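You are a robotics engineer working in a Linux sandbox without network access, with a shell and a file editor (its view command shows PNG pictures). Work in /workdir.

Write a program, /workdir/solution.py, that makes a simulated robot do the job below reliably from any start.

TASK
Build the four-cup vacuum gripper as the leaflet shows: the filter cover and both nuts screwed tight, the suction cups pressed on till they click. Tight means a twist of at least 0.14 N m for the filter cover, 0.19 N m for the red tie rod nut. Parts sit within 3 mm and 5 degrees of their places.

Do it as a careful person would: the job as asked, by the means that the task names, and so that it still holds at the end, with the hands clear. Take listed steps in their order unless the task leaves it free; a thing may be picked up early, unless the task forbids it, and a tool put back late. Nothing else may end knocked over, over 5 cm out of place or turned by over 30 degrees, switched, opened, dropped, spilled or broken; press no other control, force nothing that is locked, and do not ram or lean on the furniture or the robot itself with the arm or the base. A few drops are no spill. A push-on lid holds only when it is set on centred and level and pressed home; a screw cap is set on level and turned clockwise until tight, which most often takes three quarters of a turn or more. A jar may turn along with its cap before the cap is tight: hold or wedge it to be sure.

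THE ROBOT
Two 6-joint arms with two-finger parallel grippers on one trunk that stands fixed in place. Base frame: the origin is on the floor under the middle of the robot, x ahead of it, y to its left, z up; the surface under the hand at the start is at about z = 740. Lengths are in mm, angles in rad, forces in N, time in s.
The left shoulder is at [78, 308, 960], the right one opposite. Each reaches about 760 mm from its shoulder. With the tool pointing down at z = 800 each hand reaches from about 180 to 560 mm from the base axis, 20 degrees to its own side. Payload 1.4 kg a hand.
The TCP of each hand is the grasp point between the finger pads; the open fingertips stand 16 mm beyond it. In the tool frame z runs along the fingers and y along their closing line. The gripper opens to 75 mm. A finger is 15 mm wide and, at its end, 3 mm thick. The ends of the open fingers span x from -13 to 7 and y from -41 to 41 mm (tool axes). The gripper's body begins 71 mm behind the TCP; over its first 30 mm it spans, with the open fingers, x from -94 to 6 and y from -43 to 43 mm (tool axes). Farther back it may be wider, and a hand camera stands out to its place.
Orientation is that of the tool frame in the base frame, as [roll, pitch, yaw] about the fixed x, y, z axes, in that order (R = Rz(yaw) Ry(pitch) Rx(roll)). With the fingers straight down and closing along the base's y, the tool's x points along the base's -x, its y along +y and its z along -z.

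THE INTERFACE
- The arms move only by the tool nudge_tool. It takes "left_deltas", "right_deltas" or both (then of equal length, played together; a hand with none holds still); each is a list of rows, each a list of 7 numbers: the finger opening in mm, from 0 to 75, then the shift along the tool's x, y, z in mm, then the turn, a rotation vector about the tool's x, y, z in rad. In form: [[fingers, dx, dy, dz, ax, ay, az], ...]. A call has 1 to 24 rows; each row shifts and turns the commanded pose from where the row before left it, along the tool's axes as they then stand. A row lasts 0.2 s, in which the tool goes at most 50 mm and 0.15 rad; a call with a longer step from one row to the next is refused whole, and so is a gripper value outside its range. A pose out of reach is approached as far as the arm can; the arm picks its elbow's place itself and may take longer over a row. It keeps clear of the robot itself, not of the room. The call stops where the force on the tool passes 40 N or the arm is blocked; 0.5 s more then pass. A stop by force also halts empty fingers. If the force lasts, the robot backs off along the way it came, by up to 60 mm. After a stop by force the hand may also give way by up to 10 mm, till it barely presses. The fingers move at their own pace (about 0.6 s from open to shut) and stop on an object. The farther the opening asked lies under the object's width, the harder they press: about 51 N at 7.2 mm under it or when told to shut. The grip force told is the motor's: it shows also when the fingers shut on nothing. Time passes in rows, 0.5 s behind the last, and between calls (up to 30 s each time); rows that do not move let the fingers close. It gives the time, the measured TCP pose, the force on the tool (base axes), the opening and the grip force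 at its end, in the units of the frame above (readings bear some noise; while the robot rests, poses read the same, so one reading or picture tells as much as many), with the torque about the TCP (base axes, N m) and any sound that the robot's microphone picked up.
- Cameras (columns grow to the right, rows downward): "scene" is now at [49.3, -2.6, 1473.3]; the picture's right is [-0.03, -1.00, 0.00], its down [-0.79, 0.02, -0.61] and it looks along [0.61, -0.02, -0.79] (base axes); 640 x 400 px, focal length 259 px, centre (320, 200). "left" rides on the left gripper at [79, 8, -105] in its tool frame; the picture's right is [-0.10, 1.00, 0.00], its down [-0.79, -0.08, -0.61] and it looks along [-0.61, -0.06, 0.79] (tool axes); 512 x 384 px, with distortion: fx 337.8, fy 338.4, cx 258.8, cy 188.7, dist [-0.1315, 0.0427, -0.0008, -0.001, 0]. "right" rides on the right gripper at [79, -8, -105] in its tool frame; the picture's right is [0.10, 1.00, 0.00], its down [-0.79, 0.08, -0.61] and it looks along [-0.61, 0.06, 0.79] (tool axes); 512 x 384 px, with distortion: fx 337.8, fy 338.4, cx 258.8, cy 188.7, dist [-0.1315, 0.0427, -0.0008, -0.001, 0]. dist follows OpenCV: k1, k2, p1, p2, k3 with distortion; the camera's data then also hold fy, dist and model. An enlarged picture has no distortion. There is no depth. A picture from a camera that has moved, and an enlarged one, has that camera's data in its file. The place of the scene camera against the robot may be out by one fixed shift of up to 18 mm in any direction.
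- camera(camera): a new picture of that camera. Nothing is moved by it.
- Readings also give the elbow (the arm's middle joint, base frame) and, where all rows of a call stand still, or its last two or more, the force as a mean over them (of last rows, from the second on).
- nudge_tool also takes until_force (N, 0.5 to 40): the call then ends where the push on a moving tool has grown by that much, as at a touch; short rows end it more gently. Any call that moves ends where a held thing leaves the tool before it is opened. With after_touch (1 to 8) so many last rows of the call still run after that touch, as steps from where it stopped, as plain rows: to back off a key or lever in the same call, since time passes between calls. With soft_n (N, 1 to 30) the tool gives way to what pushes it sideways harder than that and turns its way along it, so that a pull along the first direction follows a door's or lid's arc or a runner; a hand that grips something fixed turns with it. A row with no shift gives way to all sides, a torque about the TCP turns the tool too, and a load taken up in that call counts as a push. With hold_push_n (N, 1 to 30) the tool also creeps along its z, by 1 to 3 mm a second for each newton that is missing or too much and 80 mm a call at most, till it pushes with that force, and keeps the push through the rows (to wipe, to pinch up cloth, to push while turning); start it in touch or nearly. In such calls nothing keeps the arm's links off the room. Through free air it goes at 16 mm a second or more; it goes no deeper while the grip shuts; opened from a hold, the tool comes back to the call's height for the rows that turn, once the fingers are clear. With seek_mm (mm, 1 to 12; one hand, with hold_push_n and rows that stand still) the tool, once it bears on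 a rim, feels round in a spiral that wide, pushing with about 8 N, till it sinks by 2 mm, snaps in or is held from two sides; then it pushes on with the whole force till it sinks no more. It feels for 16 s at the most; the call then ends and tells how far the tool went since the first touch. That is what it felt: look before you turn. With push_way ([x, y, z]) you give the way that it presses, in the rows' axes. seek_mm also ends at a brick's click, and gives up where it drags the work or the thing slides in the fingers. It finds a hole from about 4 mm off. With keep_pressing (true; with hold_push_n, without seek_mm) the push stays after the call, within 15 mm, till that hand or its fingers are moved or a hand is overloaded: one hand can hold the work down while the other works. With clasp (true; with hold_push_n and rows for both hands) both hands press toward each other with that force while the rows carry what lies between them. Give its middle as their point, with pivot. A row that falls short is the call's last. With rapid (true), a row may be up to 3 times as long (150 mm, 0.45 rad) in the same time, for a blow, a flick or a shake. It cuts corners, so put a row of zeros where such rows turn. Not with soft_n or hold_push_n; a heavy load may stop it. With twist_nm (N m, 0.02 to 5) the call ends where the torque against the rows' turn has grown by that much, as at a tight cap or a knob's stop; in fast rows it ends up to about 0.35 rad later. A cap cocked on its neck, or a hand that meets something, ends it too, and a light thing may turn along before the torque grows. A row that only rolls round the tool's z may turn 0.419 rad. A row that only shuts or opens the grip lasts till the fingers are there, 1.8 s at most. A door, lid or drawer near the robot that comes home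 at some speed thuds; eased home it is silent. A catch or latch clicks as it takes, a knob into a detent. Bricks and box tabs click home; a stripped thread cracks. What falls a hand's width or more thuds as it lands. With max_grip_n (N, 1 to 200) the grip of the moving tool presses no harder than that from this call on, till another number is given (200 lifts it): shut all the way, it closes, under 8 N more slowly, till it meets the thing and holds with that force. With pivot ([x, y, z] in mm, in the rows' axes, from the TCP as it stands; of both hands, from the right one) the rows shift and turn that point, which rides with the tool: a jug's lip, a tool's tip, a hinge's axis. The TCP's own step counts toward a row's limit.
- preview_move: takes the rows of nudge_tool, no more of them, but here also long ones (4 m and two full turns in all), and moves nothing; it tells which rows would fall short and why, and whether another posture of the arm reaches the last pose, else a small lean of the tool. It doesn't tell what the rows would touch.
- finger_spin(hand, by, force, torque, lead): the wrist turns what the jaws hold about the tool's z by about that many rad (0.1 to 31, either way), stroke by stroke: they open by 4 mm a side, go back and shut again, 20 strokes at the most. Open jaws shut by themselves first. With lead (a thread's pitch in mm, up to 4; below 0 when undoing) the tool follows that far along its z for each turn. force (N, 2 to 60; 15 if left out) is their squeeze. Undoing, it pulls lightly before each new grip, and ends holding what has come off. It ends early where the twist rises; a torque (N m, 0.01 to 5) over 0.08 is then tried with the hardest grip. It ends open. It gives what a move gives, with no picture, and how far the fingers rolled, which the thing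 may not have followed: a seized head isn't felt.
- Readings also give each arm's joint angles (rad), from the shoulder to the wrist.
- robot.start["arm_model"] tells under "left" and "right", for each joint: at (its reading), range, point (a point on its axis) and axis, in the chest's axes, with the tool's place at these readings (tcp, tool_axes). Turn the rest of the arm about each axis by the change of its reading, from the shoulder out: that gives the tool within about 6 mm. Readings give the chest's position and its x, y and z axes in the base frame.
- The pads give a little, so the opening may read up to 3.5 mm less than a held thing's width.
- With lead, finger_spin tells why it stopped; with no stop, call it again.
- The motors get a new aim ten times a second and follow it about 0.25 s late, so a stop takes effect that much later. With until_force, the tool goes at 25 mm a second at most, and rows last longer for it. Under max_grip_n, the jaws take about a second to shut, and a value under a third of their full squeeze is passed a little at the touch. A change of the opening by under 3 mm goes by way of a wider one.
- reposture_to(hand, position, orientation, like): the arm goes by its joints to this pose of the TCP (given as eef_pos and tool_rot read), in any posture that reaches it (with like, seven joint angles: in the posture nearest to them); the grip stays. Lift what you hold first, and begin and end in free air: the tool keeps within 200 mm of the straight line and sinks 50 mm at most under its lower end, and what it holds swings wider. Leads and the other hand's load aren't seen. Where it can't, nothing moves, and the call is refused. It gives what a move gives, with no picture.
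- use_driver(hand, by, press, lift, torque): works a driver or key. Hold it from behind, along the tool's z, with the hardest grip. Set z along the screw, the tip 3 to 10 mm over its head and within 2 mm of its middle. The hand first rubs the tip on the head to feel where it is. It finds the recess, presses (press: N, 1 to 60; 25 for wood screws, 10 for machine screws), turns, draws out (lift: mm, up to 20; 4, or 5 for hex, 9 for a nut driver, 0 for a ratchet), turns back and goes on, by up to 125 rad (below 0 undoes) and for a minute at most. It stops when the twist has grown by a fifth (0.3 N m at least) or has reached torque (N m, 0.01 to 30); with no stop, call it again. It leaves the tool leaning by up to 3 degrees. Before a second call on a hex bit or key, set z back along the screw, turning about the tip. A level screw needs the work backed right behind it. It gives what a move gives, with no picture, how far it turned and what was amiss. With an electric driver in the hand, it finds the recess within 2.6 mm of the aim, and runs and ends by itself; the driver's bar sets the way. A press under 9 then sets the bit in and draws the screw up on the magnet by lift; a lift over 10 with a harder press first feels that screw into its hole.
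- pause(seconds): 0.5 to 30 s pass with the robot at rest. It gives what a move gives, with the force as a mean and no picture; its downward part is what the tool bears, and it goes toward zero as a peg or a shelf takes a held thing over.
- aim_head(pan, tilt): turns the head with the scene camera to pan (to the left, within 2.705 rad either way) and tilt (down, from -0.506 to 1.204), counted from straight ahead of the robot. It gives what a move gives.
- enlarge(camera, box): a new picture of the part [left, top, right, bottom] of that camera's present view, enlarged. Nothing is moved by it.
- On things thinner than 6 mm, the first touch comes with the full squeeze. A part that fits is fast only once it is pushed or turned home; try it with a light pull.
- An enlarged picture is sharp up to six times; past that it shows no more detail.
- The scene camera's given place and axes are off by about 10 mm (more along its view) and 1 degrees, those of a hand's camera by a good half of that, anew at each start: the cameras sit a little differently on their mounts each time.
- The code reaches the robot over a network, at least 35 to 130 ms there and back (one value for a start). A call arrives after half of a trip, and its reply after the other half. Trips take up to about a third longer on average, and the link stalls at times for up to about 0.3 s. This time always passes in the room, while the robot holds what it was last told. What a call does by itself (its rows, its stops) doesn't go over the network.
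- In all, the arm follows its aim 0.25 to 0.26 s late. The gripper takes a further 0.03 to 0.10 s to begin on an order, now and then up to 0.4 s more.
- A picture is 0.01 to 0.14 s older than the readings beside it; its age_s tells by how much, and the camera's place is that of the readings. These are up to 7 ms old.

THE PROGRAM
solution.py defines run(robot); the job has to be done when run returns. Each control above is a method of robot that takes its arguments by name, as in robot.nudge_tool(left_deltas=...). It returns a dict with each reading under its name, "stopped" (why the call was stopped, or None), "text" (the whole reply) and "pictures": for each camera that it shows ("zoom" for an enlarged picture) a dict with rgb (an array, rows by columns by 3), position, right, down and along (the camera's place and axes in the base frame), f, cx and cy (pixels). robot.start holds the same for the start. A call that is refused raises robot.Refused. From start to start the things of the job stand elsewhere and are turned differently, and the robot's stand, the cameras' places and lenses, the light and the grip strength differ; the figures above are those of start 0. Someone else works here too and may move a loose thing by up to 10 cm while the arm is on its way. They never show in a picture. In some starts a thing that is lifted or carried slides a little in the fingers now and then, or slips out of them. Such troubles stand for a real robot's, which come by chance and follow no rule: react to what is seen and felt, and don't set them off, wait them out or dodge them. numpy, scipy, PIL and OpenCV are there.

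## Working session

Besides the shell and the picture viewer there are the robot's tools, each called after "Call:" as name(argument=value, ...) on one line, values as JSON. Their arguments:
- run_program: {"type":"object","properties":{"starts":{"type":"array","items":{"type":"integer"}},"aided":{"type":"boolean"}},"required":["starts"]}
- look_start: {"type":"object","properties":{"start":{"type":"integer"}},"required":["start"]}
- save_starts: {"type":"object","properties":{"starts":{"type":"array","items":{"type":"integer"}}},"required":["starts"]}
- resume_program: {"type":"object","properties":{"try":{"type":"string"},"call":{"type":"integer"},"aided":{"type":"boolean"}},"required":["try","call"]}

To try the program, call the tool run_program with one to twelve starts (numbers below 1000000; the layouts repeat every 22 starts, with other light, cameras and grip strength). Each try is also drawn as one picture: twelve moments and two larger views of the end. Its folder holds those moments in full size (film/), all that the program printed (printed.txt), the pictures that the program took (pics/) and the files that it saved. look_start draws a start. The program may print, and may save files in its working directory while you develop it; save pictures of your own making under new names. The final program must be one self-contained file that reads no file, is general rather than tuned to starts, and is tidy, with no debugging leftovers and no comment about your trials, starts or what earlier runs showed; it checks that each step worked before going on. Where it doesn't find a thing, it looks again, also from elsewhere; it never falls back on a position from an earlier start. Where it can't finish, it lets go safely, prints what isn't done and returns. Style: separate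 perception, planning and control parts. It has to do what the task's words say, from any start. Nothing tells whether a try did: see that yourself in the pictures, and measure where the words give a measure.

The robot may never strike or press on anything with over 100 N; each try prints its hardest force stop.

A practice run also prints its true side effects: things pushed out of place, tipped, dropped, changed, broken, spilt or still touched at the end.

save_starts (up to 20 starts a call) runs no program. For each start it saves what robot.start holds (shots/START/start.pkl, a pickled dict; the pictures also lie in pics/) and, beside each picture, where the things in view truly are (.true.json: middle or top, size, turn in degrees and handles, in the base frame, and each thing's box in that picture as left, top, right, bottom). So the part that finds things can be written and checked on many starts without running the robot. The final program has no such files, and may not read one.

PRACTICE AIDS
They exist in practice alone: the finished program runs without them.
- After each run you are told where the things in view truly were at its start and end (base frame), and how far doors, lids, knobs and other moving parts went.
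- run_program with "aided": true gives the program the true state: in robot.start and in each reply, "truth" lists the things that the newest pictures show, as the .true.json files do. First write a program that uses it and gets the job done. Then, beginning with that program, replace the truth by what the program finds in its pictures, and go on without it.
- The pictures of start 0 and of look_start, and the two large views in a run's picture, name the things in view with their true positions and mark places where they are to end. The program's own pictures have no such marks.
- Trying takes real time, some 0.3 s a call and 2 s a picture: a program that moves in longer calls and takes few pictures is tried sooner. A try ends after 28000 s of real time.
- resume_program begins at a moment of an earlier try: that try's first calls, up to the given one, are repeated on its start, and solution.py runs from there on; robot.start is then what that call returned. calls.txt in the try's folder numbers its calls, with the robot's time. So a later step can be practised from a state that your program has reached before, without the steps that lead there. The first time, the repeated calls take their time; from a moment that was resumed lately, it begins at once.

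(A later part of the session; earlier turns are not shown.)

```bash
cd /workdir && cat src/h_plan.py
```

```text
# ======================================================================================
# Planning: room for the hand, grips, transfers and routes
# ======================================================================================

MARGINS = (2, 4, 7, 11, 16)
TIP, SHANK, BODY = range(3)
PLAIN, OFF_MIDDLE, ASKEW = range(3)
HEADROOM = vec(1.5, 3, 4)
SPARE_OPENING, ROOM_COST = (7, 11, 17), (0.6, 0.2, 0.0)
LEANS, FINE_LEANS = np.arange(-42, 73, 6) * RAD, np.arange(-42, 73, 3) * RAD
SKEWS, CANTS = np.arange(-45, 46, 15) * RAD, (0, -15, 15, -22, 22)
DIRECTIONS = np.arange(24) * 15 * RAD
SLANT_STEP, LONGEST_RUN = 3 * RAD, 10
HOLE_TOP = {CARRIER: 17.5, KEEPER: 8.0}
EASY_SLANT = {FLANGE: math.inf, SPRING: 22 * RAD}
SITE_AREA = np.array([(x * sx, y * sy, 0.6) for x, y in ((165, 50), (50, 80)) for sx in (1, -1) for sy in (1, -1)])
DETOURS = [(290, 100, 0.3), (330, 20, 0.3), (250, 190, 0.3), (400, 150, 0.7)]
TRUNK_FRONT, TRUNK_SIDE, TRUNK_TOP = 175.0, 450.0, 860.0
TRAVEL_FLOOR, NO_LOAD = TABLE_Z + 68, np.zeros((0, 3))
HAND_BOXES = [((-96, -46, -101), (8, 46, -54)), ((-74, -30, -235), (-14, 30, -101)),
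              ((-14, -12, -124), (80, 12, -112)), ((73, -22, -132), (92, 22, -103)), ((92, -22, -132), (102, 22, -122))]


@functools.lru_cache(maxsize=None)
def body_cloud(spacing):
    return np.concatenate([box_surface(low, high, spacing) for low, high in HAND_BOXES])


@functools.lru_cache(maxsize=None)
def hand_cloud(opening):
    """Points on the hand in the tool frame, and for each whether it belongs to a TIP, a SHANK or the BODY.
    The hollow far edge of a finger counts as filled."""
    fingers = []
    for side in (-1, 1):
        sections = np.array(finger_sections(opening, side)[:3])
        sections[:, 2:, 0] = np.interp(sections[:, 2:, 2], (-48, FINGER[0][0]), (FINGER[-1][2], FINGER[0][2]))
        for a, b, count, across in ((*sections[:2], 7, 5), (*sections[1:], 5, 9)):
            for near_inner, near_outer, far_outer, far_inner in np.linspace(a, b, count):
                fingers += [np.linspace(near_inner, far_inner, across), np.linspace(near_outer, far_outer, across)]
    fingers, body = np.concatenate(fingers), body_cloud(14)
    return np.r_[fingers, body], np.r_[np.where(fingers[:, 2] > -1, TIP, SHANK), np.full(len(body), BODY)]


def motor_cloud(hand, R, p, q):
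    """For a stack of tool poses, points on the underside of the motor that stands out from the wrist."""
    swing, pitch = -SIDE[hand] * q[:, 0], q[:, 1:4].sum(1) - math.pi
    along = np.c_[np.cos(swing) * np.cos(pitch), np.sin(swing) * np.cos(pitch), -np.sin(pitch)]
    middles = (R @ (-TOOL_OFFSET, 0, -TOOL_LENGTH) + p)[:, None] + vec(40, 75)[:, None] * along[:, None]
    shell = np.array([(0, 0, -34)] + [27 * heading(a) - 22 * UP for a in DIRECTIONS[::4]])
    return (middles[:, :, None] + shell).reshape(len(q), -1, 3)


def clears_trunk(hand, q):
    """For a stack of joint readings, whether the robot would let its hand go there; it keeps it well off its own body."""
    R, p = tool_poses(hand, q)
    points = hand_cloud(75)[0] @ R.transpose(0, 2, 1) + p[:, None]
    return ~np.all(np.abs(points) < (TRUNK_FRONT, TRUNK_SIDE, TRUNK_TOP), axis=-1).any(1)


class Relief:
    """The height of all that stands around, as seen from above, widened by each of the margins."""

    LOW, CELLS = vec(-400, -950), (1300, 1900)

    def __init__(self, things, pieces=()):
        pieces = list(pieces) + [thing.pose(piece) for thing in things for piece in thing.shape.pieces]
        self.layers = np.zeros((len(MARGINS), *self.CELLS), np.int16)
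        for piece in sorted(pieces, key=lambda corners: corners[:, 2].max()):
            hull = cv2.convexHull(np.round(16 * (piece[:, :2] - self.LOW)[:, ::-1]).astype(np.int32))
            height = round(10 * (piece[:, 2].max() - TABLE_Z))
            for layer, margin in zip(self.layers, MARGINS):
                cv2.fillConvexPoly(layer, hull, height, shift=4)
                cv2.polylines(layer, [hull], True, height, 2 * margin - 1, shift=4)

    def above(self, points, layer):
        """How high points are over what stands under them."""
        cells = np.clip(points[..., :2] - self.LOW + 0.5, 0, np.subtract(self.CELLS, 1)).astype(int)
        return points[..., 2] - TABLE_Z - self.layers[layer, cells[..., 0], cells[..., 1]] / 10

    def clearance(self, hand, R, p, q, opening, room):
        """For a stack of tool poses, by how much the hand could sink with margins to spare; room is 0, 1 or 2."""
        points, level = hand_cloud(round(opening))
        hand_gap = self.above(points @ R.transpose(0, 2, 1) + p[:, None], level + room) - HEADROOM[level]
        return np.minimum(hand_gap.min(1), self.above(motor_cloud(hand, R, p, q), -1).min(1) - HEADROOM[BODY])


@functools.lru_cache(maxsize=None)
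def own_relief(kind):
    thing = Thing(kind, Pose(None, (500, 0, TABLE_Z)))
    return thing.pose, Relief([thing])


def clears_itself(thing, R, p):
    """For a stack of tool poses, whether the body of the hand stays off the long thing that it holds."""
    pose, relief = own_relief(thing.kind)
    return relief.above((pose * thing.pose.inv())(body_cloud(9) @ R.transpose(0, 2, 1) + p[:, None]), 1).min(1) > 1


class Grip:
    """A tool pose at which a hand can take or leave a resting thing. Grips of the same channel whose slants
    are equal hold the thing in the same way; the slant is the angle between the fingers and its axis. An arm is shaky
    where its elbow is nearly straight."""

    def __init__(self, thing, hand, hold, pose, opening, cost, shakiness):
        self.thing, self.hand, self.channel, self.pose, self.opening = thing, hand, (hand, hold.channel), pose, opening
        self.cost, self.shakiness = cost + 0.8 * shakiness, shakiness
        self.slant = slant_of(pose.R.T @ thing.pose.axis)
        self.place = hold.place or thing.kind.grip_place(self.slant)


def slant_of(axis_in_tool):
    return math.atan2(-axis_in_tool[0], -axis_in_tool[2])


class Hold:
    """A way to hold a resting thing with the tool upright: the x of the fingers on the thing, their direction, the skew
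    and the cant by which they turn and tilt the thing as they close, and the place that they grip if it is a shallow one."""

    def __init__(self, channel, x, direction, skew=0.0, place=None, cant=0.0):
        self.channel, self.x, self.place = channel, x, place
        self.R, self.off_square = rot_z(direction + skew) @ rot_x(cant), abs(skew) + abs(cant)

    def cost(self, lean):
        shallow = 0.3 + 8 * lean ** 2 if self.place else 0.0
        return min((self.x / 30) ** 2, abs(self.x) / 40) + 2 * self.off_square + 0.5 * lean ** 2 + shallow


def holds_of(thing, daring):
    """The ways to hold a resting thing: PLAIN ones, those OFF_MIDDLE too, or even ASKEW."""
    def across(offsets):
        return [Hold(offset, sense * offset, thing.pose.yaw + (1 - sense) * math.pi / 2) for offset in offsets for sense in (1, -1)]

    if thing.kind is FLANGE:
        return across(range(-20, 21, 10)) + [Hold(f'neck {k % 12}', 0, thing.pose.yaw + turn, place=FLANGE_NECK)
                                                    for k, turn in enumerate(DIRECTIONS) if abs(math.sin(turn)) > 0.4]
    if not thing.kind.round:
        return across(range(-60, 61, 20) if daring else (-20, 0, 20))
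    if thing.lying:
        return [Hold(0, 0, azimuth(thing.pose.axis) + turn, skew) for turn in (0, math.pi) for skew in (SKEWS if daring == ASKEW else [0.0])]
    if daring != ASKEW:
        return [Hold(0, 0, direction) for direction in DIRECTIONS]
    return [Hold(0, 0, direction * RAD, cant=cant * RAD) for cant in CANTS for direction in range(0, 360, 10 if cant else 5)]


def other_way_round(thing):
    return thing.at(thing.pose * Pose(rot_y(math.pi), thing.kind.height * UP))


class Drag:
    """A level stroke of the shut fingers, set into an end hole of a bar or on top of a round part, and the stages by which that trails them."""

    def __init__(self, thing, end, stroke):
        self.end, self.stroke, self.stages = end, stroke, [thing]
        for step in [stroke / 8] * 8:
            pose = self.stages[-1].pose
            head, tail = pose((end, 0, 0)), pose((-0.6 * end, 0, 0))
            turn = azimuth(head + step - tail) - azimuth(head - tail) if end else 0.0
            self.stages.append(thing.at(pose.turned_about(rot_z(turn), head).shifted(step)))

    def point_on(self, thing):
        return vec(*thing.middle[:2], thing.top) if thing.kind.round else thing.pose((self.end, 0, HOLE_TOP[thing.kind]))


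class Planner:
    """Answers questions of reach and room for the table as it stands. Only the hands that have been calibrated do any work."""

    def __init__(self, world, models, things):
        wall = world.table.frame(list(itertools.product((-1200, 1200), (-world.table.half - 5, -2000), (1000,))))
        trunk = np.array(list(itertools.product((-60, 150), (-420, 420), (905,))))
        kept_free = [] if world.site is None else [world.site(SITE_AREA)]
        self.world, self.models, self.things = world, models, things
        self.hands = [hand for hand, model in models.items() if model.sightings]
        self.relief = Relief(things, [wall, trunk] + kept_free)

    def without(self, *things):
        left = [thing for thing in self.things if thing not in things]
        return self if len(left) == len(self.things) else Planner(self.world, self.models, left)

    def grips(self, thing, most_rise, lift=60.0, leans=LEANS, daring=PLAIN):
        """All grips on a resting thing from which the hand can rise by `lift`. It may have to stay higher
        than it should, by `most_rise` at the most."""
        tilt = np.eye(3) if thing.kind.round else turn_onto(UP, thing.pose.axis)
        holds = holds_of(thing, daring)
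        leaning = np.array([tool_axes(0, lean) for lean in leans])
        R = np.concatenate([tilt @ hold.R @ leaning for hold in holds])
        holds, awkward = zip(*[(hold, hold.cost(lean)) for hold in holds for lean in leans])
        x, skews, heights, widths = np.transpose([(hold.x, hold.off_square, *(hold.place or thing.kind.grip_place(slant_of(axis))))
                                                  for hold, axis in zip(holds, thing.pose.axis @ R)])
        widths = np.round(widths / np.cos(skews) + 20 * np.tan(skews), 1)
        p = thing.pose(np.c_[x, 0 * x, heights]) - R @ PAD
        found = []
        for hand in self.hands:
            q, lifted = (self.models[hand].rough_joints(R, p + height * UP) for height in (0, lift))
            slack = np.minimum(joint_slack(q), joint_slack(lifted))
            for width in set(widths):
                near = np.flatnonzero((slack > (0.02 if daring == ASKEW else 0.07)) & (widths == width))
                if len(near):
                    near = near[clears_trunk(hand, q[near]) & (thing.kind.round or clears_itself(thing, R[near], p[near]))]
                if not len(near):
                    continue
                openings = np.minimum(width + np.array(SPARE_OPENING), 75)
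                rises = np.array([np.maximum(0, -self.relief.clearance(hand, R[near], p[near], q[near], opening, room))
                                  for room, opening in enumerate(openings)])
                costs = np.where(rises <= most_rise, np.array(ROOM_COST)[:, None] + 0.3 * rises / most_rise, np.inf)
                for k, room, cost, rise in zip(near, costs.argmin(0), costs.min(0), rises.T):
                    if np.isfinite(cost):
                        cost += awkward[k] + 0.5 * ramp(slack[k], 0.4, 0.05) + self.bad_luck(hand, R[k], p[k])
                        found.append(Grip(thing, hand, holds[k], Pose(R[k], p[k] + rise[room] * UP), openings[room], cost, ramp(q[k, 2], 1.0, 0.5)))
        return found

    def bad_luck(self, hand, R, p):
        """The extra cost of a grip that is like those with which a step has failed."""
        return 0.8 * sum(grip.hand == hand and norm(grip.pose.p - p) < 25 and np.trace(grip.pose.R.T @ R) > 2.85
                         for grip in self.world.failed_grips)

    def rise(self, hand, pose, opening):
        """How much higher than at this pose the hand has to stay."""
        q, lifted = (self.models[hand].joints(pose.shifted(height * UP)) for height in (0, 45))
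        if min(joint_slack(q), joint_slack(lifted)) < -0.05 or not clears_trunk(hand, q[None])[0]:
            return math.inf
        return max(0.0, -self.relief.clearance(hand, pose.R[None], pose.p[None], q[None], opening, 0)[0])

    def turning_range(self, thing, hand):
        """An unbroken run of upright grips on a seated screw part, in clockwise order."""
        grips = {round(azimuth(-grip.pose.R[:, 0]) / DIRECTIONS[1]) % len(DIRECTIONS): grip
                 for grip in self.grips(thing, 2.0, 40.0, [0.0]) if grip.hand == hand}
        runs = [list(itertools.takewhile(bool, (grips.get((first - k) % len(DIRECTIONS)) for k in range(len(DIRECTIONS)))))
                for first in grips]
        run = max(runs, key=len, default=[])
        return run[max(0, len(run) - LONGEST_RUN) // 2:][:LONGEST_RUN]

    def free_turn(self, grip):
        """How far a hand can turn clockwise from an upright grip."""
        def is_free(angle):
            return self.rise(grip.hand, grip.pose.turned_about(rot_z(-angle), grip.thing.pose.p), grip.opening) < 4

        return max(itertools.takewhile(is_free, DIRECTIONS[3:LONGEST_RUN]), default=DIRECTIONS[2])

    def seating_goals(self, seated, depth=0.0):
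        """The grips with which a part can be put in its place, each with its cost and its tolerated tilt."""
        if seated.kind.torque:
            runs = [self.turning_range(seated, hand) for hand in self.hands]
            return [(run[0], 4 / (len(run) - 1), SLANT_STEP) for run in runs if len(run) >= 4]
        return [(grip, grip.cost + grip.shakiness + (grip.slant / EASY_SLANT.get(seated.kind, 30 * RAD)) ** 2, SLANT_STEP)
                for grip in self.grips(seated, seated.kind.free_fall, depth + 45)]

    def resting_goals(self, kind):
        """As seating_goals, for putting a part down anywhere out of the way."""
        return [(grip, grip.cost + stopover_cost(stop), tolerated_tilt(stop))
                for stop in self.stopovers(kind) for grip in self.grips(stop, kind.grip_play, daring=OFF_MIDDLE)]

    def free_spots(self, radius):
        """Spots on the bare table, well apart and within easy reach, that have the most room around them."""
        x, y = np.mgrid[0:Relief.CELLS[0]:5, 0:Relief.CELLS[1]:5]
        ground = np.dstack([x + Relief.LOW[0], y + Relief.LOW[1], np.full(x.shape, TABLE_Z)])
        room = 5 * cv2.distanceTransform((self.relief.layers[0, ::5, ::5] == 0).astype(np.uint8), cv2.DIST_L2, 5)
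        worth = np.where(self.world.table.holds(ground, radius + 25) & (room > radius + 8), np.minimum(room, 110), -np.inf)
        reach = {hand: reach_of(hand, ground) for hand in self.hands}
        spots = []
        for hands in [list(reach)] * 3 + [[hand] for hand in reach] * 2:
< truncated lines 263-264 >
...finite(score.max()):
                spots.append(ground[np.unravel_index(score.argmax(), score.shape)])
                worth[np.linalg.norm(ground - spots[-1], axis=-1) < 70] = -np.inf
        return spots

    def stopovers(self, kind):
        """The places and poses in which a part might be set down for a new grip."""
        if kind.round:
            return [Thing(kind, pose) for spot in self.free_spots(kind.height / 2 + 10)
                    for pose in [kind.upright(spot)] + [kind.lying(spot, yaw) for yaw in DIRECTIONS[::2]]]
        spots = [sorted(self.world.table.grid(35), key=lambda spot: abs(reach_of(hand, spot) - 350)) for hand in self.hands]
        return [thing for yaw in DIRECTIONS[:12] for ranked in spots for thing in itertools.islice(
            filter(self.has_room, (Thing(kind, kind.upright(spot, yaw)) for spot in ranked[:250])), 1)]

    def has_room(self, thing):
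        """Whether a long thing would rest on the bare table with some room around it."""
        points = thing.pose(footprint(thing.kind))
        return self.world.table.holds(points, 8).all() and self.relief.above(points, 3).min() > -0.5

    def taking_grips(self, thing, daring=PLAIN):
        ways = [thing, other_way_round(thing)] if thing.lying and thing.kind.reversible else [thing]
        play, leans = (thing.kind.grip_play + 1.5, FINE_LEANS) if daring else (thing.kind.grip_play, LEANS)
        planner = self.without(thing)
        return [grip for way in ways for grip in planner.grips(way, play, 60.0, leans, daring)]

    def grip_like(self, grip, thing):
        """The grip on a thing that has been seen anew that comes closest to an earlier one, or None."""
        for daring in (PLAIN, ASKEW):
            alike = [(norm(other.pose.twist_to(grip.pose)[3:]) + 0.1 * other.cost, other) for other in self.taking_grips(thing, daring)
                     if other.channel == grip.channel and abs(wrap(other.slant - grip.slant)) < 4 * RAD
                     and norm(other.pose.twist_to(grip.pose)[3:]) < 0.3]
            if alike:
                return min(alike, key=lambda pair: pair[0])[1]
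        return None

    def leaving_pose(self, load, grip):
        """The tool pose that sets a load down like the thing of a grip, and how much higher the hand has to stay."""
        righting = rotvec(turn_onto((grip.pose * load.pose).axis, grip.thing.pose.axis))
        ground = grip.thing.pose(load.shape.extremes)[:, 2].min()
        for share in (1.0, 0.6, 0.3, 0.0):
            pose = Pose(rot(share * righting) @ grip.pose.R, grip.pose.p)
            rest = load.at(pose * load.pose)
            pose = pose.shifted((grip.thing.middle - rest.middle) * (1, 1, 0) + (ground - rest.pose(load.shape.extremes)[:, 2].min()) * UP)
            rise = self.rise(grip.hand, pose, grip.opening)
            if rise < 2.0:
                break
        return (pose, rise) if rise < 15 else (grip.pose, 3.0)

    def hindrance(self, things):
        """A part that can be set aside and stands close to one of the things; best one whose removal frees it,
        if need be along with that of the closer ones."""
        world, pairs = self.world, []
        for thing in things:
            gaps = {other: cdist(outline_of(thing)[:, :2], outline_of(other)[:, :2]).min() for other in world.loose if other is not thing}
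            for other in (other for other in gaps if gaps[other] < 180):
                removals = [[other], [part for part in gaps if gaps[part] <= gaps[other]]] * (thing is not world.assembly)
                frees = sum(bool(self.without(thing, *removal).taking_grips(thing, ASKEW)) for removal in removals)
                pairs.append((gaps[other] - 100 * frees, other))
        for cost, other in sorted(pairs, key=lambda pair: pair[0]):
            planner = self if other.kind.round else self.without(other)
            if cost < 80 and planner.transfer([other], planner.resting_goals(other.kind)):
                return other
        return None

    def transfer(self, things, goals):
        """The first leg of the cheapest way to bring one of the things to one of the goals, by way of
        stopovers if need be: its cost, the thing, the grip that takes it and the grip that leaves it; or None."""
        def takes(daring):
            return [(thing, grip) for thing in things for grip in self.taking_grips(thing, daring)]

        plain = takes(PLAIN)
        best = cheapest_leg(plain, goals)
        if not goals or best and best[0] < 1.3 + min(goal[1] for goal in goals):
            return best
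        rests, leaves = self.resting_goals(things[0].kind), goals
        for _ in range(3):
            onward, remaining = onward_costs(leaves), collections.defaultdict(lambda: math.inf)
            for grip, _, _ in rests:
                remaining[grip.thing] = min(remaining[grip.thing], grip.cost + onward(grip)[0])
            leaves = goals + [(grip, cost + remaining[grip.thing], tilt) for grip, cost, tilt in rests]
        return cheapest_leg(plain, leaves) or cheapest_leg(takes(ASKEW), leaves)

    def drag(self, thing):
        """The first stroke of the best way, of one or two, to pull a thing within easy reach: the drag, the hand, and
        its pose at the start; or None."""
        @functools.lru_cache(maxsize=None)
        def start_of(drag):
            return min((start for hand in self.hands for start in self.drag_starts(drag, hand)), key=lambda start: start[0], default=None)

        def cost(way):
            return max(remoteness(way[-1].stages[-1]), 520) + sum(15 + norm(drag.stroke) / 10 for drag in way)

        ways = [[first] for first in self.free_drags(thing)]
        ways += [[first, second] for first, in ways if not thing.kind.round for second in self.free_drags(first.stages[-1])]
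        for way in sorted(ways, key=cost):
            if cost(way) < remoteness(thing) and all(map(start_of, way)):
                return (way[0], *start_of(way[0])[1:])
        return None

    def free_drags(self, thing):
        """The drags in which a thing trails behind the fingers, stays on the table and meets nothing."""
        def is_free(drag):
            points = np.array([outline_of(stage)[::3] for stage in drag.stages[1:]])
            return self.world.table.holds(points, 10).all() and self.relief.above(points, -1 if thing.kind.round else 0).min() > -3

        ends = [0.0] if thing.kind.round else STATIONS[2:]
        return filter(is_free, (Drag(thing, end, length * heading(direction)) for end in ends for direction in DIRECTIONS
                                for length in (70, 120, 170, 220) if end * thing.pose.R[:, 0] @ heading(direction) > -25))

    def drag_starts(self, drag, hand):
        """The tool poses, with their cost and the hand, from which a drag can be carried out. A corner of the fingertips
        goes into a hole; on a round part they lie flat, which reaches farther."""
        rolls = (-math.pi / 2, math.pi / 2) if drag.stages[0].kind.round else (0.0,)
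        directions, leans, rolls = np.transpose(list(itertools.product(DIRECTIONS, LEANS, rolls)))
        R = np.array([tool_axes(direction, lean) @ rot_z(roll) for direction, lean, roll in zip(directions, leans, rolls)])
        lowest = FINGERTIP - np.sign(R[:, 2].round(3)) * FINGERTIP_HALF
        p = drag.point_on(drag.stages[0]) - np.einsum('kij,kj->ki', R, lowest)
        fine, slack = np.arange(len(R)), np.full(len(R), math.inf)
        for share, lift in itertools.product(np.linspace(0, 1, 6), (3, 60)):
            moved = p[fine] + share * drag.stroke + lift * UP
            q = self.models[hand].rough_joints(R[fine], moved)
            slack[fine] = np.minimum(slack[fine], joint_slack(q))
            near = slack[fine] > 0.05
            if not near.any():
                return []
            fine = fine[near][clears_trunk(hand, q[near]) & (self.relief.clearance(hand, R[fine][near], moved[near], q[near], 0, 0) > 0)]
        return [(abs(abs(leans[k]) - 0.5) + ramp(slack[k], 0.4, 0.05), hand, Pose(R[k], p[k])) for k in fine]

    def ladder(self, hand, q):
        """Readings that lift the tool step by step: straight up, then drawing it in, and at last from the shoulder alone."""
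        model, rungs = self.models[hand], [q]
        pose = model.tool(q)
        inward = unit((shoulder(hand) - pose.p) * (1, 1, 0))
        for lift in range(30, 271, 30):
            tries = [model.joints(pose.shifted(lift * UP + back * inward)) for back in range(0, max(1, lift - 50), 15)]
            rungs += [q for q in tries if joint_slack(q) > 0][:1]
        while len(rungs) < 8:
            rungs.append(rungs[-1] - (0, 0.08, 0, 0, 0, 0))
        return rungs

    def is_clear(self, hand, start, end, opening, load, gap=12):
        """Whether the hand and the points of its load stay well clear on a straight line of the joints."""
        q = np.linspace(start, end, 2 + int(np.abs(end - start).max() / 0.04))
        R, p = self.models[hand].rough_tools(q)
        points = np.r_[hand_cloud(round(opening))[0], load] @ R.transpose(0, 2, 1) + p[:, None]
        points = np.concatenate([points, motor_cloud(hand, R, p, q)], axis=1)
        return points[..., 2].min() > TRAVEL_FLOOR and self.relief.above(points, -1).min() > gap and clears_trunk(hand, q).all()

    def route(self, hand, start, end, opening, load, detour=True):
        """Corners, as joint readings, of a way up from one place, across and down to another; or None."""
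        def is_clear(a, b):
            return self.is_clear(hand, a, b, opening, load)

        up, down = self.ladder(hand, start), self.ladder(hand, end)
        clear_up, clear_down = ([k for k, q in enumerate(rungs) if is_clear(q, q)] for rungs in (up, down))
        for i, j in sorted(itertools.product(clear_up, clear_down), key=sum):
            if is_clear(up[i], down[j]):
                return [up[1:i + 1], [down[j]], down[:j][::-1]]
        swings = -SIDE[hand] * vec((start[0] + end[0]) / 2, start[0], end[0])
        for swing, (reach, height, lean) in itertools.product(swings, DETOURS * detour):
            via = self.models[hand].joints(Pose(tool_axes(swing, lean), shoulder(hand) + reach * heading(swing) + height * UP))
            out = self.route(hand, start, via, opening, load, False)
            back = out and self.route(hand, via, end, opening, load, False)
            if back:
                return out + back
        return None


def outline_of(thing):
    """Points that cover a thing as seen from above."""
    return thing.pose(np.concatenate(thing.shape.pieces) if thing.kind.round else footprint(thing.kind))


def remoteness(thing):
    """The distance of a thing from the nearer shoulder, and more for a bar that lies crosswise."""
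    sights = [(thing.middle - shoulder(hand)) * (1, 1, 0) for hand in SIDE]
    return min(norm(sight) + (0 if thing.kind.round else 170 * (unit(sight) @ thing.pose.R[:, 1]) ** 2) for sight in sights)


def stopover_cost(thing):
    return 1.0 + (0.5 if thing.lying else thing.kind.topple_cost)


def tolerated_tilt(thing):
    """How far from its resting pose a part may be tilted as it is let go."""
    return 27 * RAD if thing.lying else thing.kind.steadiness


def onward_costs(leaves):
    """From (grip, cost, tolerated tilt) of the ways to leave a part, a function that gives the cost of the
    best of them, and its grip, for a part that has been taken with some grip."""
    table, turn = {}, round(2 * math.pi / SLANT_STEP)
    for grip, cost, tolerance in leaves:
        most = round(tolerance / SLANT_STEP)
        for off in range(-most, most + 1):
            key = grip.channel, (round(grip.slant / SLANT_STEP) + off) % turn
            total = cost + 0.6 * (off / max(most, 1)) ** 2
            if total < table.get(key, (math.inf,))[0]:
                table[key] = total, grip
    return lambda grip: table.get((grip.channel, round(grip.slant / SLANT_STEP) % turn), (math.inf, None))


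def cheapest_leg(takes, leaves):
    onward = onward_costs(leaves)
    legs = [(grip.cost + onward(grip)[0], thing, grip, onward(grip)[1]) for thing, grip in takes if onward(grip)[1]]
    return min(legs, key=lambda leg: leg[0], default=None)


def building_sites(world, models):
    """Poses of the flange at which the arms can screw on it, each with its cost and the loose parts that are in its way."""
    fixed, handy, sites = Planner(world, models, world.boards + [world.leaflet]), [], []
    sides = [shoulder(hand)[1] for hand in fixed.hands]
    for spot, turn in itertools.product(world.table.grid(10), np.arange(-30, 31, 10) * RAD):
        outward = azimuth(spot - (SHOULDER_X, np.clip(spot[1], min(sides), max(sides)), 0))
        pose = Pose(rot_z(outward + math.pi / 2 + turn), spot)
        reaches = np.sort([reach_of(hand, pose([(-ROD_X, 0, 0), (0, 0, 0), (ROD_X, 0, 0)])) for hand in fixed.hands], axis=0)
        if reaches.min() > 270 and reaches[0].max() < 445:
            cost = ramp(reaches[0], 400, 445) + ramp(reaches[0], 310, 270) + np.maximum(0, reaches[-1] - 440) / 160
            handy.append((cost.sum() + abs(turn) / (60 * RAD), Thing(FLANGE, pose)))
    outlines = [outline_of(part) for part in world.loose]
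    for cost, flange in itertools.islice((site for site in sorted(handy, key=lambda site: site[0]) if fixed.has_room(site[1])), 1500):
        gaps = []
        for outline in outlines:
            local = np.abs(flange.pose.inv()(outline)[:, :2])
            gaps.append(min(np.linalg.norm(np.maximum(local - (135, 24), 0), axis=1).min(), np.hypot(*local.T).min() - 45))
        cost += sum((1.5 + part.kind.topple_cost + 3 * (not part.kind.round)) if gap < 28 else 0.8 * ramp(gap, 80, 28)
                    for part, gap in zip(world.loose, gaps))
        cost += sum(ramp(world.table.frame.inv()(flange.pose((end, 0, 0)))[0], 70, 0) for end in STATIONS[2:])
        sites.append((cost, flange, [part for part, gap in zip(world.loose, gaps) if gap < 28]))
    return sites


def viewpoints(planner, hand, landmarks, count):
    """Joint readings, as unlike each other as can be, at which the hand's camera looks at one of the landmarks."""
    model, gaze, found = planner.models[hand], unit((-0.45, 0, 0.9)), []
    for landmark, direction, lean, distance in itertools.product(landmarks, DIRECTIONS, (-0.4, -0.1, 0.2, 0.5), (280, 340)):
        R = tool_axes(direction, lean)
        pose = Pose(R, landmark - R @ (distance * gaze + model.mount.p))
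        q = model.joints(pose)
        if joint_slack(q) > 0.15 and pose.p[2] > TABLE_Z + 130 and planner.is_clear(hand, q, q, 75, NO_LOAD, 40):
            found.append(q)
    found = np.array(found).reshape(-1, 6)
    weighted, chosen = found * (2, 1, 1, 1, 1.5, 0.6), []
    apart = -np.linalg.norm(weighted - weighted.mean(0), axis=1)
    for k in range(min(count, len(found))):
        chosen.append(apart.argmax())
        apart = np.linalg.norm(weighted[:, None] - weighted[chosen], axis=2).min(1)
    return found[chosen]
```

```bash
cd /workdir && cat src/k_build.py; cat exp/hooks.py
```

```text
# ======================================================================================
# Control: the steps of the leaflet
# ======================================================================================

ATTEMPTS, MOST_TRIES, MOST_STROKES = 7, 9, 90
SEEN, HIGHEST_SEAT = 0.47, 3.5

# A picture that makes no sense can also end in an error of the numerical libraries.
MISHAPS = (Setback, ValueError, IndexError, cv2.error)

# Feeling round for a mouth tilts these parts in the fingers, so it comes after so many plain tries, or never.
PLAIN_TRIES = {CARRIER: 2, KEEPER: 4, SPRING: MOST_TRIES, PLUNGER: MOST_TRIES}


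class Builder(Handler):
    """Puts the parts in their places one after the other."""

    def __init__(self, robot):
        super().__init__(robot)
        self.to_do = list(SLOTS)

    def build(self):
        self.persist(self.get_ready)
        checkpoint(self, 'ready')  #dev
        self.persist(self.set_up_flange)
        self.fill_slots()

    def fill_slots(self):
        while self.to_do:
            checkpoint(self, f'before {self.to_do[0].kind.name} {self.to_do[0].at[0]}')  #dev
            self.persist(lambda: self.place(self.to_do[0]))
            if self.to_do[0].kind.torque:
                checkpoint(self, f'screw {self.to_do[0].kind.name}')  #dev
                self.persist(lambda: self.screw(self.to_do[0]))
            del self.to_do[0]
        checkpoint(self, 'end')  #dev

    def persist(self, step):
        """Does a step; after a setback it frees the hands, looks at the table and does it again in another way."""
        for self.setbacks in range(ATTEMPTS):
            try:
                if self.setbacks:
                    self.free_hands()
                    self.survey()
                return step()
            except MISHAPS as setback:
                if not isinstance(setback, Setback): say('TRACEBACK', __import__('traceback').format_exc())  #dev
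                say('SETBACK', setback)  #dev
                print(f'Setback: {setback}.')
                self.world.failed_grips += self.grips_in_use
                self.grips_in_use = []
        raise Impasse

    def set_up_flange(self):
        """Stands the flange where the hands can screw on it, after clearing that place."""
        world, world.site = self.world, None
        _, site, in_the_way = min(building_sites(world, self.models), key=lambda site: site[0], default=(None,) * 3)
        if site is None:
            raise Setback('there is no room to build in')
        say('SITE', site.pose.p, round(site.pose.yaw / RAD), [part.kind.name for part in in_the_way])  #dev
        world.site = site.pose
        for part in in_the_way:
            if part in world.loose:
                self.set_aside(part)
        flange = self.put_down(*self.fetch([world.assembly], lambda planner: planner.seating_goals(site)))
        if norm(flange.pose.p - site.pose.p) > 12:
            raise Setback('the flange does not stand where it should')

    def find_assembly(self, arm, view=None):
        """Brings the pose of the assembly up to date with what a hand's camera sees."""
        assembly, view = self.world.assembly, view or arm.look()
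        others = self.world.bodies(assembly) + ([arm.held.body] if arm.load else [])
        fit = sight_assembly(view, assembly, others)
        shot(self, arm, view, [(assembly.shape, fit.motion * assembly.pose)], others, 'assembly')  #dev
        say('assembly', round(fit.support, 2), fit.count, tw(assembly.pose, fit.motion * assembly.pose), versus(assembly.at(fit.motion * assembly.pose)))  #dev
        if fit.support < 0.42:
            raise Setback('the flange is not where it was')
        self.world.replace(assembly, assembly.at(fit.motion * assembly.pose))
        return fit.motion * assembly.pose

    def height_over_seat(self, arm, slot):
        """How far over its seat a part that has been let go is seen, or None if it is not there."""
        view = arm.look()
        frame = self.find_assembly(arm, view)
        height, support = sight_height(view, self.world, frame, slot)
        seated = Thing(slot.kind, frame * Pose(None, slot.at))  #dev
        shot(self, arm, view, [(seated.shape, seated.pose.shifted(height * UP))], [(self.world.assembly_without(slot).shape, frame)], 'verify')  #dev
        say('VERIFY', slot.kind.name, round(height, 1), round(support, 2), versus(seated))  #dev
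        if slot.kind.torque and support > SEEN:
            self.world.fill(slot, max(height, 0.0))
        return height if support > SEEN else None

    def place(self, slot):
        """Fetches a part and joins it to the assembly. Where it is not seen in its place, the fingers feel for it and take it back."""
        world, kind, clear = self.world, slot.kind, max(HOVER, slot.depth - 20)
        if not world.parts(kind):
            self.search(kind)
        arm, grip = self.fetch(world.parts(kind), lambda planner: planner.seating_goals(world.seat(slot), slot.depth))
        for attempt in range(3):
            over = self.insert(arm, slot, grip)
            left_at, load, width = arm.pose, arm.load, arm.width
            world.fill(slot, max(0.0, over) if kind.torque else 0.0)
            self.let_go(arm, grip.opening, clear)
            height = self.height_over_seat(arm, slot)
            sunk = bool(slot.spring) and height is not None and height < -slot.rim / 2
            if kind.torque or (slot.captive if height is None else height < HIGHEST_SEAT and not sunk):
                return
            arm.descend(left_at.shifted(sunk * (3 - slot.rim - over) * UP), (20, 10, 0))
            arm.grip(0.0, max_grip_n=kind.squeeze)
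            say('TAKE BACK', arm.width, width)  #dev
            felt = abs(arm.width - width) < 1.2
            if not felt or attempt and height is None:
                self.let_go(arm, grip.opening, clear)
                if felt or slot.captive:
                    return
                world.vacate(slot)
                raise Setback(f'the {kind.name} has not stayed in its place')
            world.vacate(slot)
            arm.load = load
            arm.move(arm.pose.shifted((slot.depth + (1 + sunk) * slot.rim + 30) * UP), 5, -kind.weight)
            if sunk:
                world.vacate(slot.spring)
                self.to_do.insert(0, slot.spring)
                raise Setback('a spring has come off')
        raise Setback(f'the {kind.name} does not stay in its place')

    def insert(self, arm, slot, grip):
        """Slides the load into its place, starts it on its thread or presses it on; gives how far it is from its seat.
        After a miss the hand draws well back, looks again and tries where the mouth is now likeliest."""
        kind, misses = slot.kind, []
        join = self.start_thread if kind.torque else self.press_on if kind is CUP else self.slide_in
        self.hover(arm, slot, grip)
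        for attempt in range(MOST_TRIES):
            seated = self.line_up(arm, slot, grip)
            aim = seated.shifted(next_offset(misses))
            arm.descend(aim.shifted(slot.depth * UP), [slot.rim + 5] * bool(slot.rim) + [9, 5.5, 2.5])
            say('before', aim.p - seated.p, tw(seated.shifted(slot.depth * UP), arm.pose))  #dev
            misses.append(arm.pose.p - seated.p)
            joined = join(arm, slot, grip, aim, attempt >= PLAIN_TRIES.get(kind, 0))
            early = arm.pose.p[2] - seated.p[2] - slot.depth
            self.check_hold(arm)
            arm.relax()
            if joined:
                return arm.pose.p[2] - seated.p[2]
            if kind is SPRING:
                shift = self.lower_load(arm, np.clip(0.8 * (early + 0.25), -2.5, 2.5))
                misses = [miss + shift for miss in misses]
            above = seated.shifted((slot.depth + slot.rim + 14) * UP)
            arm.move(arm.pose.shifted((above.p[2] + 16 - arm.pose.p[2]) * UP), 5, -kind.weight)
            if kind.round:
                arm.move(above)
            else:
                self.hover(arm, slot, grip)
        raise Setback(f'the {kind.name} does not go into its place')

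    def lower_load(self, arm, amount):
        """Takes a load that has touched early to be so much lower, and thus farther along the camera's line of sight; gives that shift."""
        sight = unit(arm.held.middle - arm.model.camera(arm.q).p)
        shift = amount * sight / max(-sight[2], 0.5)
        arm.load = arm.load.at(arm.pose.inv() * arm.held.pose.shifted(shift))
        return shift

    def hover(self, arm, slot, grip):
        """Brings the load over its place; a bar stays aside, where it does not hide the assembly."""
        height = slot.depth + slot.rim
        if slot.kind.round:
            self.go(arm, arm.joints(grip.pose.shifted((height + 30) * UP)))
            arm.move(seating_pose(arm.load, slot, self.find_assembly(arm), grip.pose).shifted((height + 14) * UP))
        else:
            asides = [grip.pose.shifted(grip.pose.R @ (50, side, 0) * (1, 1, 0) + (height + 45) * UP) for side in (-55, 55)]
            self.go(arm, max((arm.model.joints(pose) for pose in asides), key=joint_slack))

    def line_up(self, arm, slot, grip):
        """Looks at the assembly and the load, and gives the tool pose that seats it."""
        frame = self.find_assembly(arm)
        recognised = self.inspect(arm)
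        seated = seating_pose(arm.load, slot, frame, grip.pose)
        if not recognised or angle_between(seated.axis, grip.pose.axis) > 15 * RAD:
            raise Setback(f'the {slot.kind.name} does not lie in the fingers as it should')
        if not slot.kind.round:
            arm.move(seated.shifted((slot.depth + 25) * UP), 10)
        return seated

    def slide_in(self, arm, slot, grip, seated, may_seek):
        """Lowers the load into the mouth of its place and slides it down."""
        def left_to_go():
            return arm.pose.p[2] - seated.p[2]

        arm.move(seated.shifted((slot.depth - (8.5 if slot.kind is SPRING else 7)) * UP), 2)
        say('  tap', tw(seated.shifted(slot.depth * UP), arm.pose), arm.read('wrist_force'))  #dev
        if may_seek and left_to_go() > slot.depth - 4.3:
            arm.seek(3.0)
            say('  seek', tw(seated.shifted(slot.depth * UP), arm.pose), arm.read('wrist_force'), first_line(self))  #dev
        if left_to_go() > slot.depth - 4.3:
            return False
        rise = self.planner().rise(arm.hand, seated, grip.opening)
        rise = min(rise, slot.kind.free_fall) if rise > 2 else 0.0
        arm.move(Pose(seated.R, (*arm.pose.p[:2], seated.p[2] + rise)), 6, 0.0 if rise else 1.5)
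        if left_to_go() > rise + 2.5:
            arm.press(7.0)
        say('  SHORT', slot.kind.name, round(rise, 1), tw(seated, arm.pose), arm.read('wrist_force'))  #dev
        return left_to_go() < max(rise + HIGHEST_SEAT, slot.kind.free_fall + 2)

    def turning_grips(self, arm, slot):
        world = self.world
        planner = Planner(world, self.models, world.things(world.assembly) + [world.assembly_without(slot)])
        return planner.turning_range(world.seat(slot), arm.hand)

    def start_thread(self, arm, slot, grip, seated, may_seek):
        """Sets the load on its thread, gives it a first turn and tries with a light pull whether it has taken."""
        arm.move(seated.shifted((slot.depth - 8) * UP), 2)
        say('  tap', tw(seated, arm.pose), arm.read('wrist_force'))  #dev
        if may_seek and arm.pose.p[2] - seated.p[2] > slot.depth - 0.7:
            arm.seek(2.5)
            say('  seek', tw(seated, arm.pose), arm.read('wrist_force'), first_line(self))  #dev
        arm.move(Pose(seated.R, arm.pose.p), push=0.0)
        span = self.planner().free_turn(grip)
        arm.roll(arm.pose.turned_about(rot_z(-span), arm.held.pose.p), 0.08, 4.0)
        say('  turned', round(span / RAD), tw(seated, arm.pose), arm.read('wrist_force'), arm.twist, first_line(self))  #dev
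        arm.relax()
        low = arm.pose
        arm.move(low.shifted(7 * UP))
        lifted = arm.pose.p[2] - low.p[2]
        say('  pull', tw(low, arm.pose), arm.read('wrist_force'))  #dev
        arm.move(low, onward=True)
        return lifted < 2.5

    def press_on(self, arm, slot, grip, seated, may_seek):
        """Sets a cup on its stud and, if that has entered it, presses till it clicks; not on if the hand is pushed aslant."""
        snaps = self.rig.snaps
        arm.move(seated.shifted((slot.depth - 8) * UP), 2)
        say('  tap', tw(seated, arm.pose), arm.read('wrist_force'), first_line(self))  #dev
        if self.rig.snaps == snaps and arm.pose.p[2] - seated.p[2] < slot.depth - 1.2:
            arm.seek(2.5)
            say('  seek', tw(seated, arm.pose), arm.read('wrist_force'), first_line(self))  #dev
            for push in (8, 12, 16):
                if self.rig.snaps == snaps and angle_between(arm.pose.axis, seated.axis) < 2 * RAD and norm(arm.pose.p - seated.p) < 7:
                    arm.press(push)
                    say('  press', push, tw(seated, arm.pose), arm.read('wrist_force'), arm.width, first_line(self))  #dev
        return self.rig.snaps > snaps

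    def regrip(self, arm, slot, squeeze):
        """Grips a part on its thread at the start of a stroke; gives its axis point and the angle of the stroke."""
        for _ in range(2):
            run = self.turning_grips(arm, slot)
            if len(run) < 3:
                raise Setback(f'the hand has no room to turn the {slot.kind.name}')
            if norm(arm.pose.twist_to(run[0].pose)[:3]) > 25:
                self.go(arm, arm.joints(run[0].pose.shifted(HOVER * UP)))
                self.find_assembly(arm)
        arm.roll(run[0].pose, 0.13, 0.0)
        seat = self.world.seat(slot).pose.p
        self.height_over_seat(arm, slot)
        shift = (self.world.seat(slot).pose.p - seat) * (1, 1, 0)
        if norm(arm.pose.p - run[0].pose.p - shift) > 1.5:
            arm.move(run[0].pose.shifted(shift))
        arm.grip(0.0, max_grip_n=squeeze)
        if abs(arm.width - slot.kind.grip[1]) > 4:
            self.let_go(arm, slot.kind.grip[1] + 11)
            raise Setback(f'the fingers missed the {slot.kind.name}')
        return arm.pose(PAD), (len(run) - 1) * DIRECTIONS[1]

    def screw(self, slot):
        """Turns a part down its thread with the hand that has the longer stroke, and tightens it once it resists."""
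        arm = max(self.arms.values(), key=lambda arm: len(self.turning_grips(arm, slot)) - 1.5 * arm.parked)
        resists, push, doubts, arm.opening = False, 9.0, 0, slot.kind.grip[1] + 11
        for _ in range(MOST_STROKES):
            axis, span = self.regrip(arm, slot, 45.0 if resists else 15.0)
            start, tight = arm.pose, False
            if resists:
                twist = self.tighten(arm, slot, [start.turned_about(rot_z(-angle), axis) for angle in np.arange(0.07, span, 0.07)], push)
                resists, tight = twist > 0.12, twist > 1.35 * slot.kind.torque
                push = min(push + 4 * resists, 21.0)
            else:
                resists = arm.roll(start.turned_about(rot_z(-span), axis), 0.1, 2.5, twist_nm=0.1) or arm.twist > 0.12
                say('stroke', round(span / RAD), tw(start, arm.pose), arm.twist, first_line(self))  #dev
            arm.relax()
            arm.grip(slot.kind.grip[1] + 11)
            if tight:
                self.let_go(arm, arm.opening)
                height, doubts = self.height_over_seat(arm, slot), doubts + 1
                if doubts > 2 or height is not None and height < HIGHEST_SEAT - 0.5:
                    self.world.fill(slot)
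                    return
        self.let_go(arm, arm.opening)
        raise Setback(f'the {slot.kind.name} does not get tight')

    def tighten(self, arm, slot, poses, push):
        """Turns in small steps, pressing down so that the flange stays put; gives the twist that was reached."""
        arm.press(push)
        twists = []
        for pose in poses:
            arm.play([arm.joints(pose)] * 2, onward=True)
            twists.append(arm.twist)
            if np.mean(twists[-3:]) > slot.kind.torque + 0.11 or np.sum(np.greater(twists, 0.16)) > 5:
                break
        say('TIGHTEN', push, np.array(twists), tw(poses[len(twists) - 1], arm.pose), first_line(self))  #dev
        return np.mean(twists[-3:])

    def finish(self):
        """Leaves both hands empty and clear, and tells what is not done."""
        def clear_away():
            self.free_hands()
            for arm in self.arms.values():
                self.park(arm)

        try:
            self.persist(clear_away)
        except Impasse:
            print('The hands could not be parked.')
        left = [slot.kind.name for slot in self.to_do]
        print('Not done: ' + ', '.join(left) + '.' if left else 'The vacuum gripper is built.')


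def seating_pose(load, slot, frame, near):
    """The tool pose, turned no more than need be from a given one, that has a load in its place."""
    held = near * load.pose
    if slot.kind.round:
        R = turn_onto(held.axis, frame.axis) @ held.R
    else:
        R = max((frame.R, frame.R @ rot_z(math.pi)), key=lambda R: R[:, 0] @ held.R[:, 0])
    return Pose(R, frame(slot.at)) * load.pose.inv()


def next_offset(misses, reach=1.2):
    """The level offset from an estimated place that is best tried next, when those before did not come within reach of it."""
    grid = np.array([(x, y, 0) for x in np.linspace(-5, 5, 41) for y in np.linspace(-5, 5, 41)])
    belief = (1 + (grid ** 2).sum(1) / 6) ** -3
    for miss in misses:
        belief *= 0.3 + 0.7 * ramp(np.linalg.norm((grid - miss)[:, :2], axis=1), reach - 0.4, reach + 0.4)
    return grid[np.argmax((cdist(grid, grid) < reach) @ belief)]


def run(robot):
    builder = Builder(robot)
    try:
        builder.build()
    except Impasse:
        print('This step has failed too often.')
    builder.finish()


# ---------------- development hooks ----------------
import pickle, time, base64, zlib
np.set_printoptions(precision=2, suppress=True, linewidth=200)
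_LOG = open('log.txt', 'a')
CALLS = [0]
NOW = [0.0]
TRUTH = []
def say(*a):
    print(f'[{CALLS[0]} {NOW[0]:.0f}s]', *a, file=_LOG, flush=True)
_call = Rig.call
LIMIT = [3600]
def _logged(self, name, **k):
    if NOW[0] > LIMIT[0]:
        LIMIT[0] += 150; say('TIME LIMIT'); raise Impasse
    try:
        r = _call(self, name, **k)
    except Setback as e:
        CALLS[0] += 1; say('REFUSED', name, e); raise
    CALLS[0] += 1; NOW[0] = r.get('time_s', NOW[0])
    for t in r.get('truth', []) if name in ('enlarge', 'camera') else []: TRUTH.append((CALLS[0], t))
    if name not in ('enlarge', 'camera'):
        opts = {a: b for a, b in k.items() if 'deltas' not in a}
        h = 'left' if 'left_deltas' in k or k.get('hand') == 'left' else 'right'
        lines = [l for l in r['text'].split('\n') if l and 'joints allow' not in l and not l.startswith(('left_', 'right_', 'time_s', 'chest', 'head pan'))]
        if h + '_eef_pos' in r:
            print(f'[{CALLS[0]} {NOW[0]:.1f}]', name[:5], h[0], len(k.get(h + '_deltas', [])), opts or '', 'p', r[h + '_eef_pos'], 'F', r.get(h + '_mean force', r[h + '_wrist_force']), 'T', r[h + '_ft_torque'],
                  'w', r[h + '_grip_width'], r[h + '_finger_force'], lines or '', file=open('moves.txt', 'a'))
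    return r
Rig.call = _logged
KINDS = {k.name: k for k in BOARDS + [LEAFLET, FLANGE, CARRIER, KEEPER] + list(ROUND_KINDS)}
def _p(p): return (p.R, p.p)
def _t(t): return t and (t.kind.name, _p(t.pose))
def _T(t): return t and Thing(KINDS[t[0]], Pose(*t[1]))
def state_of(job):
    w = job.world
    return dict(calls=CALLS[0], site=w.site and _p(w.site), close=[t in w.seen_close for t in w.loose], table=(_p(w.table.frame), w.table.half), scene=_p(w.scene_pose), things=[_t(t) for t in w.boards + [w.leaflet, w.assembly] + w.loose], filled=[SLOTS.index(s) for s in w.filled], over=list(w.filled.values()),
                arms={h: dict(values=a.model.values, sightings=[(q, _p(s), W) for q, s, W in a.model.sightings], seat=(_p(a.model.seat_seen), a.model.seat_weight),
                              push=a.push, hold=a.hold and (_t(a.hold.thing), a.hold.hand, (a.hold.channel[1], 0, 0, 0.0, a.hold.place), _p(a.hold.pose), a.hold.opening, a.hold.cost), balance=a.balance, opening=a.opening, load=_t(a.load), lens={k: v for k, v in a.lens.items() if k != 'rgb'}) for h, a in job.arms.items()})
def restore_world(w, d):
    w.table = Table.__new__(Table); w.table.frame, w.table.half = Pose(*d['table'][0]), d['table'][1]; w.scene_pose = Pose(*d['scene'])
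    T = [_T(t) for t in d['things']]; w.boards, w.leaflet, w.assembly, w.loose = T[:2], T[2], T[3], T[4:]
    w.site = d.get('site') and Pose(*d['site']); w.seen_close = [t for t, c in zip(w.loose, d.get('close', [])) if c]
    for k, h in zip(d['filled'], d.get('over', [0.0] * 20)): w.fill(SLOTS[k], h)
    return w
def restore_model(m, a):
    m.adopt(a['values']); m.sightings = [(q, Pose(*s), W) for q, s, W in a['sightings']]; m.seat_seen, m.seat_weight = Pose(*a['seat'][0]), a['seat'][1]
    return m
def resumed(cls, robot, blob):
    d = pickle.loads(zlib.decompress(base64.b64decode(blob)))
    if 'left_eef_pos' not in robot.start:
        robot.start = robot.pause(seconds=0.5); d['calls'] += 1
    robot.start = dict(robot.start, pictures={h: d['arms'][h]['lens'] for h in SIDE})
    job = cls(robot); restore_world(job.world, d); CALLS[0] = d['calls']; job.to_do = SLOTS[len(job.world.filled):]
    for h, a in d['arms'].items():
        arm = job.arms[h]; restore_model(arm.model, a); arm.balance, arm.opening, arm.load = a['balance'], a['opening'], _T(a['load']); arm.push = a.get('push', 0.0); h = a.get('hold'); arm.hold = h and Grip(_T(h[0]), h[1], Hold(*h[2]), Pose(*h[3]), h[4], h[5], 0.0)
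    return job
def checkpoint(job, label):
    pickle.dump(state_of(job), open(f'state_{CALLS[0]:04d}.pkl', 'wb')); say('CHECKPOINT', label)
def shot(job, arm, view, bodies, others, label):
    im = (255 * np.clip(view.rgb / np.percentile(view.rgb, 99.5), 0, 1) ** .8).astype(np.uint8); im = cv2.resize(im, None, fx=2, fy=2, interpolation=cv2.INTER_CUBIC)
    if bodies:
        for p in (Outline(view, bodies, others, 3).pixels + .5) * 2 - .5: im[int(round(p[1])), int(round(p[0]))] = (255, 0, 255)
    cv2.imwrite(f'v{CALLS[0]:04d}_{label}.jpg', im[..., ::-1], [1, 88])
    pickle.dump(dict(state=state_of(job), hand=arm.hand, q=arm.q, width=arm.width, picture=view.picture, pose=_p(view.pose)), open(f'v{CALLS[0]:04d}_{label}.pkl', 'wb'))
def tw(a, b):
    t = a.twist_to(b); return f'{t[:3].round(2)} {(t[3:] / RAD).round(1)}'
def truth(*names):
    return [(t['name'][-7:], t['centre'], t['yaw'], t['tilt'], t['foot_top_z']) for c, t in TRUTH if c == CALLS[0] and any(n in t['name'] for n in names)]
def desc(g): return f"{g.hand[0]}{g.channel[1] or ''} dir{round(azimuth(-g.pose.R[:,0])/RAD)} lean{round(slant_of(g.pose.R.T@UP)/RAD)} sl{round(g.slant/RAD)} op{g.opening:.0f}"
def first_line(job): return job.rig.reading['text'].split('time_s')[0].strip().replace('\n', ' | ')[:230]
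def versus(thing):
    key = {'carrier bar': 'carrier', 'keeper bar': 'keeper', 'filter element': 'element'}.get(thing.kind.name, thing.kind.name.split()[-1])
    m = thing.pose(thing.kind.shape.middle)
    c = [t for k, t in TRUTH if k == CALLS[0] and key in t['name'] and (key != 'cup' or 'suction' in t['name'])]
    if not c: return ''
    t = min(c, key=lambda t: norm(vec(*t['centre']) - m))
    return f"TRUE{(vec(*t['centre']) - m).round(1)} tilt{t['tilt']} yaw{t['yaw']}"
def overview(job, view):
    im = (255 * np.clip(view.rgb / np.percentile(view.rgb, 99.5), 0, 1) ** .8).astype(np.uint8)
    for p in Outline(view, job.world.bodies(), (), 3).pixels: im[int(round(p[1])), int(round(p[0]))] = (255, 0, 255)
    cv2.imwrite(f'v{CALLS[0]:04d}_scan.jpg', im[..., ::-1], [1, 88])
    pic = dict(view.picture, rgb=view.picture['rgb'].astype(np.float16))
    pickle.dump(dict(state=state_of(job), picture=pic), open(f'v{CALLS[0]:04d}_scan.pkl', 'wb'))
    w = job.world; say('SURVEY missing', [(k.name, w.missing(k)) for k in ROUND_KINDS + (CARRIER, KEEPER) if w.missing(k)], versus(w.assembly))
```

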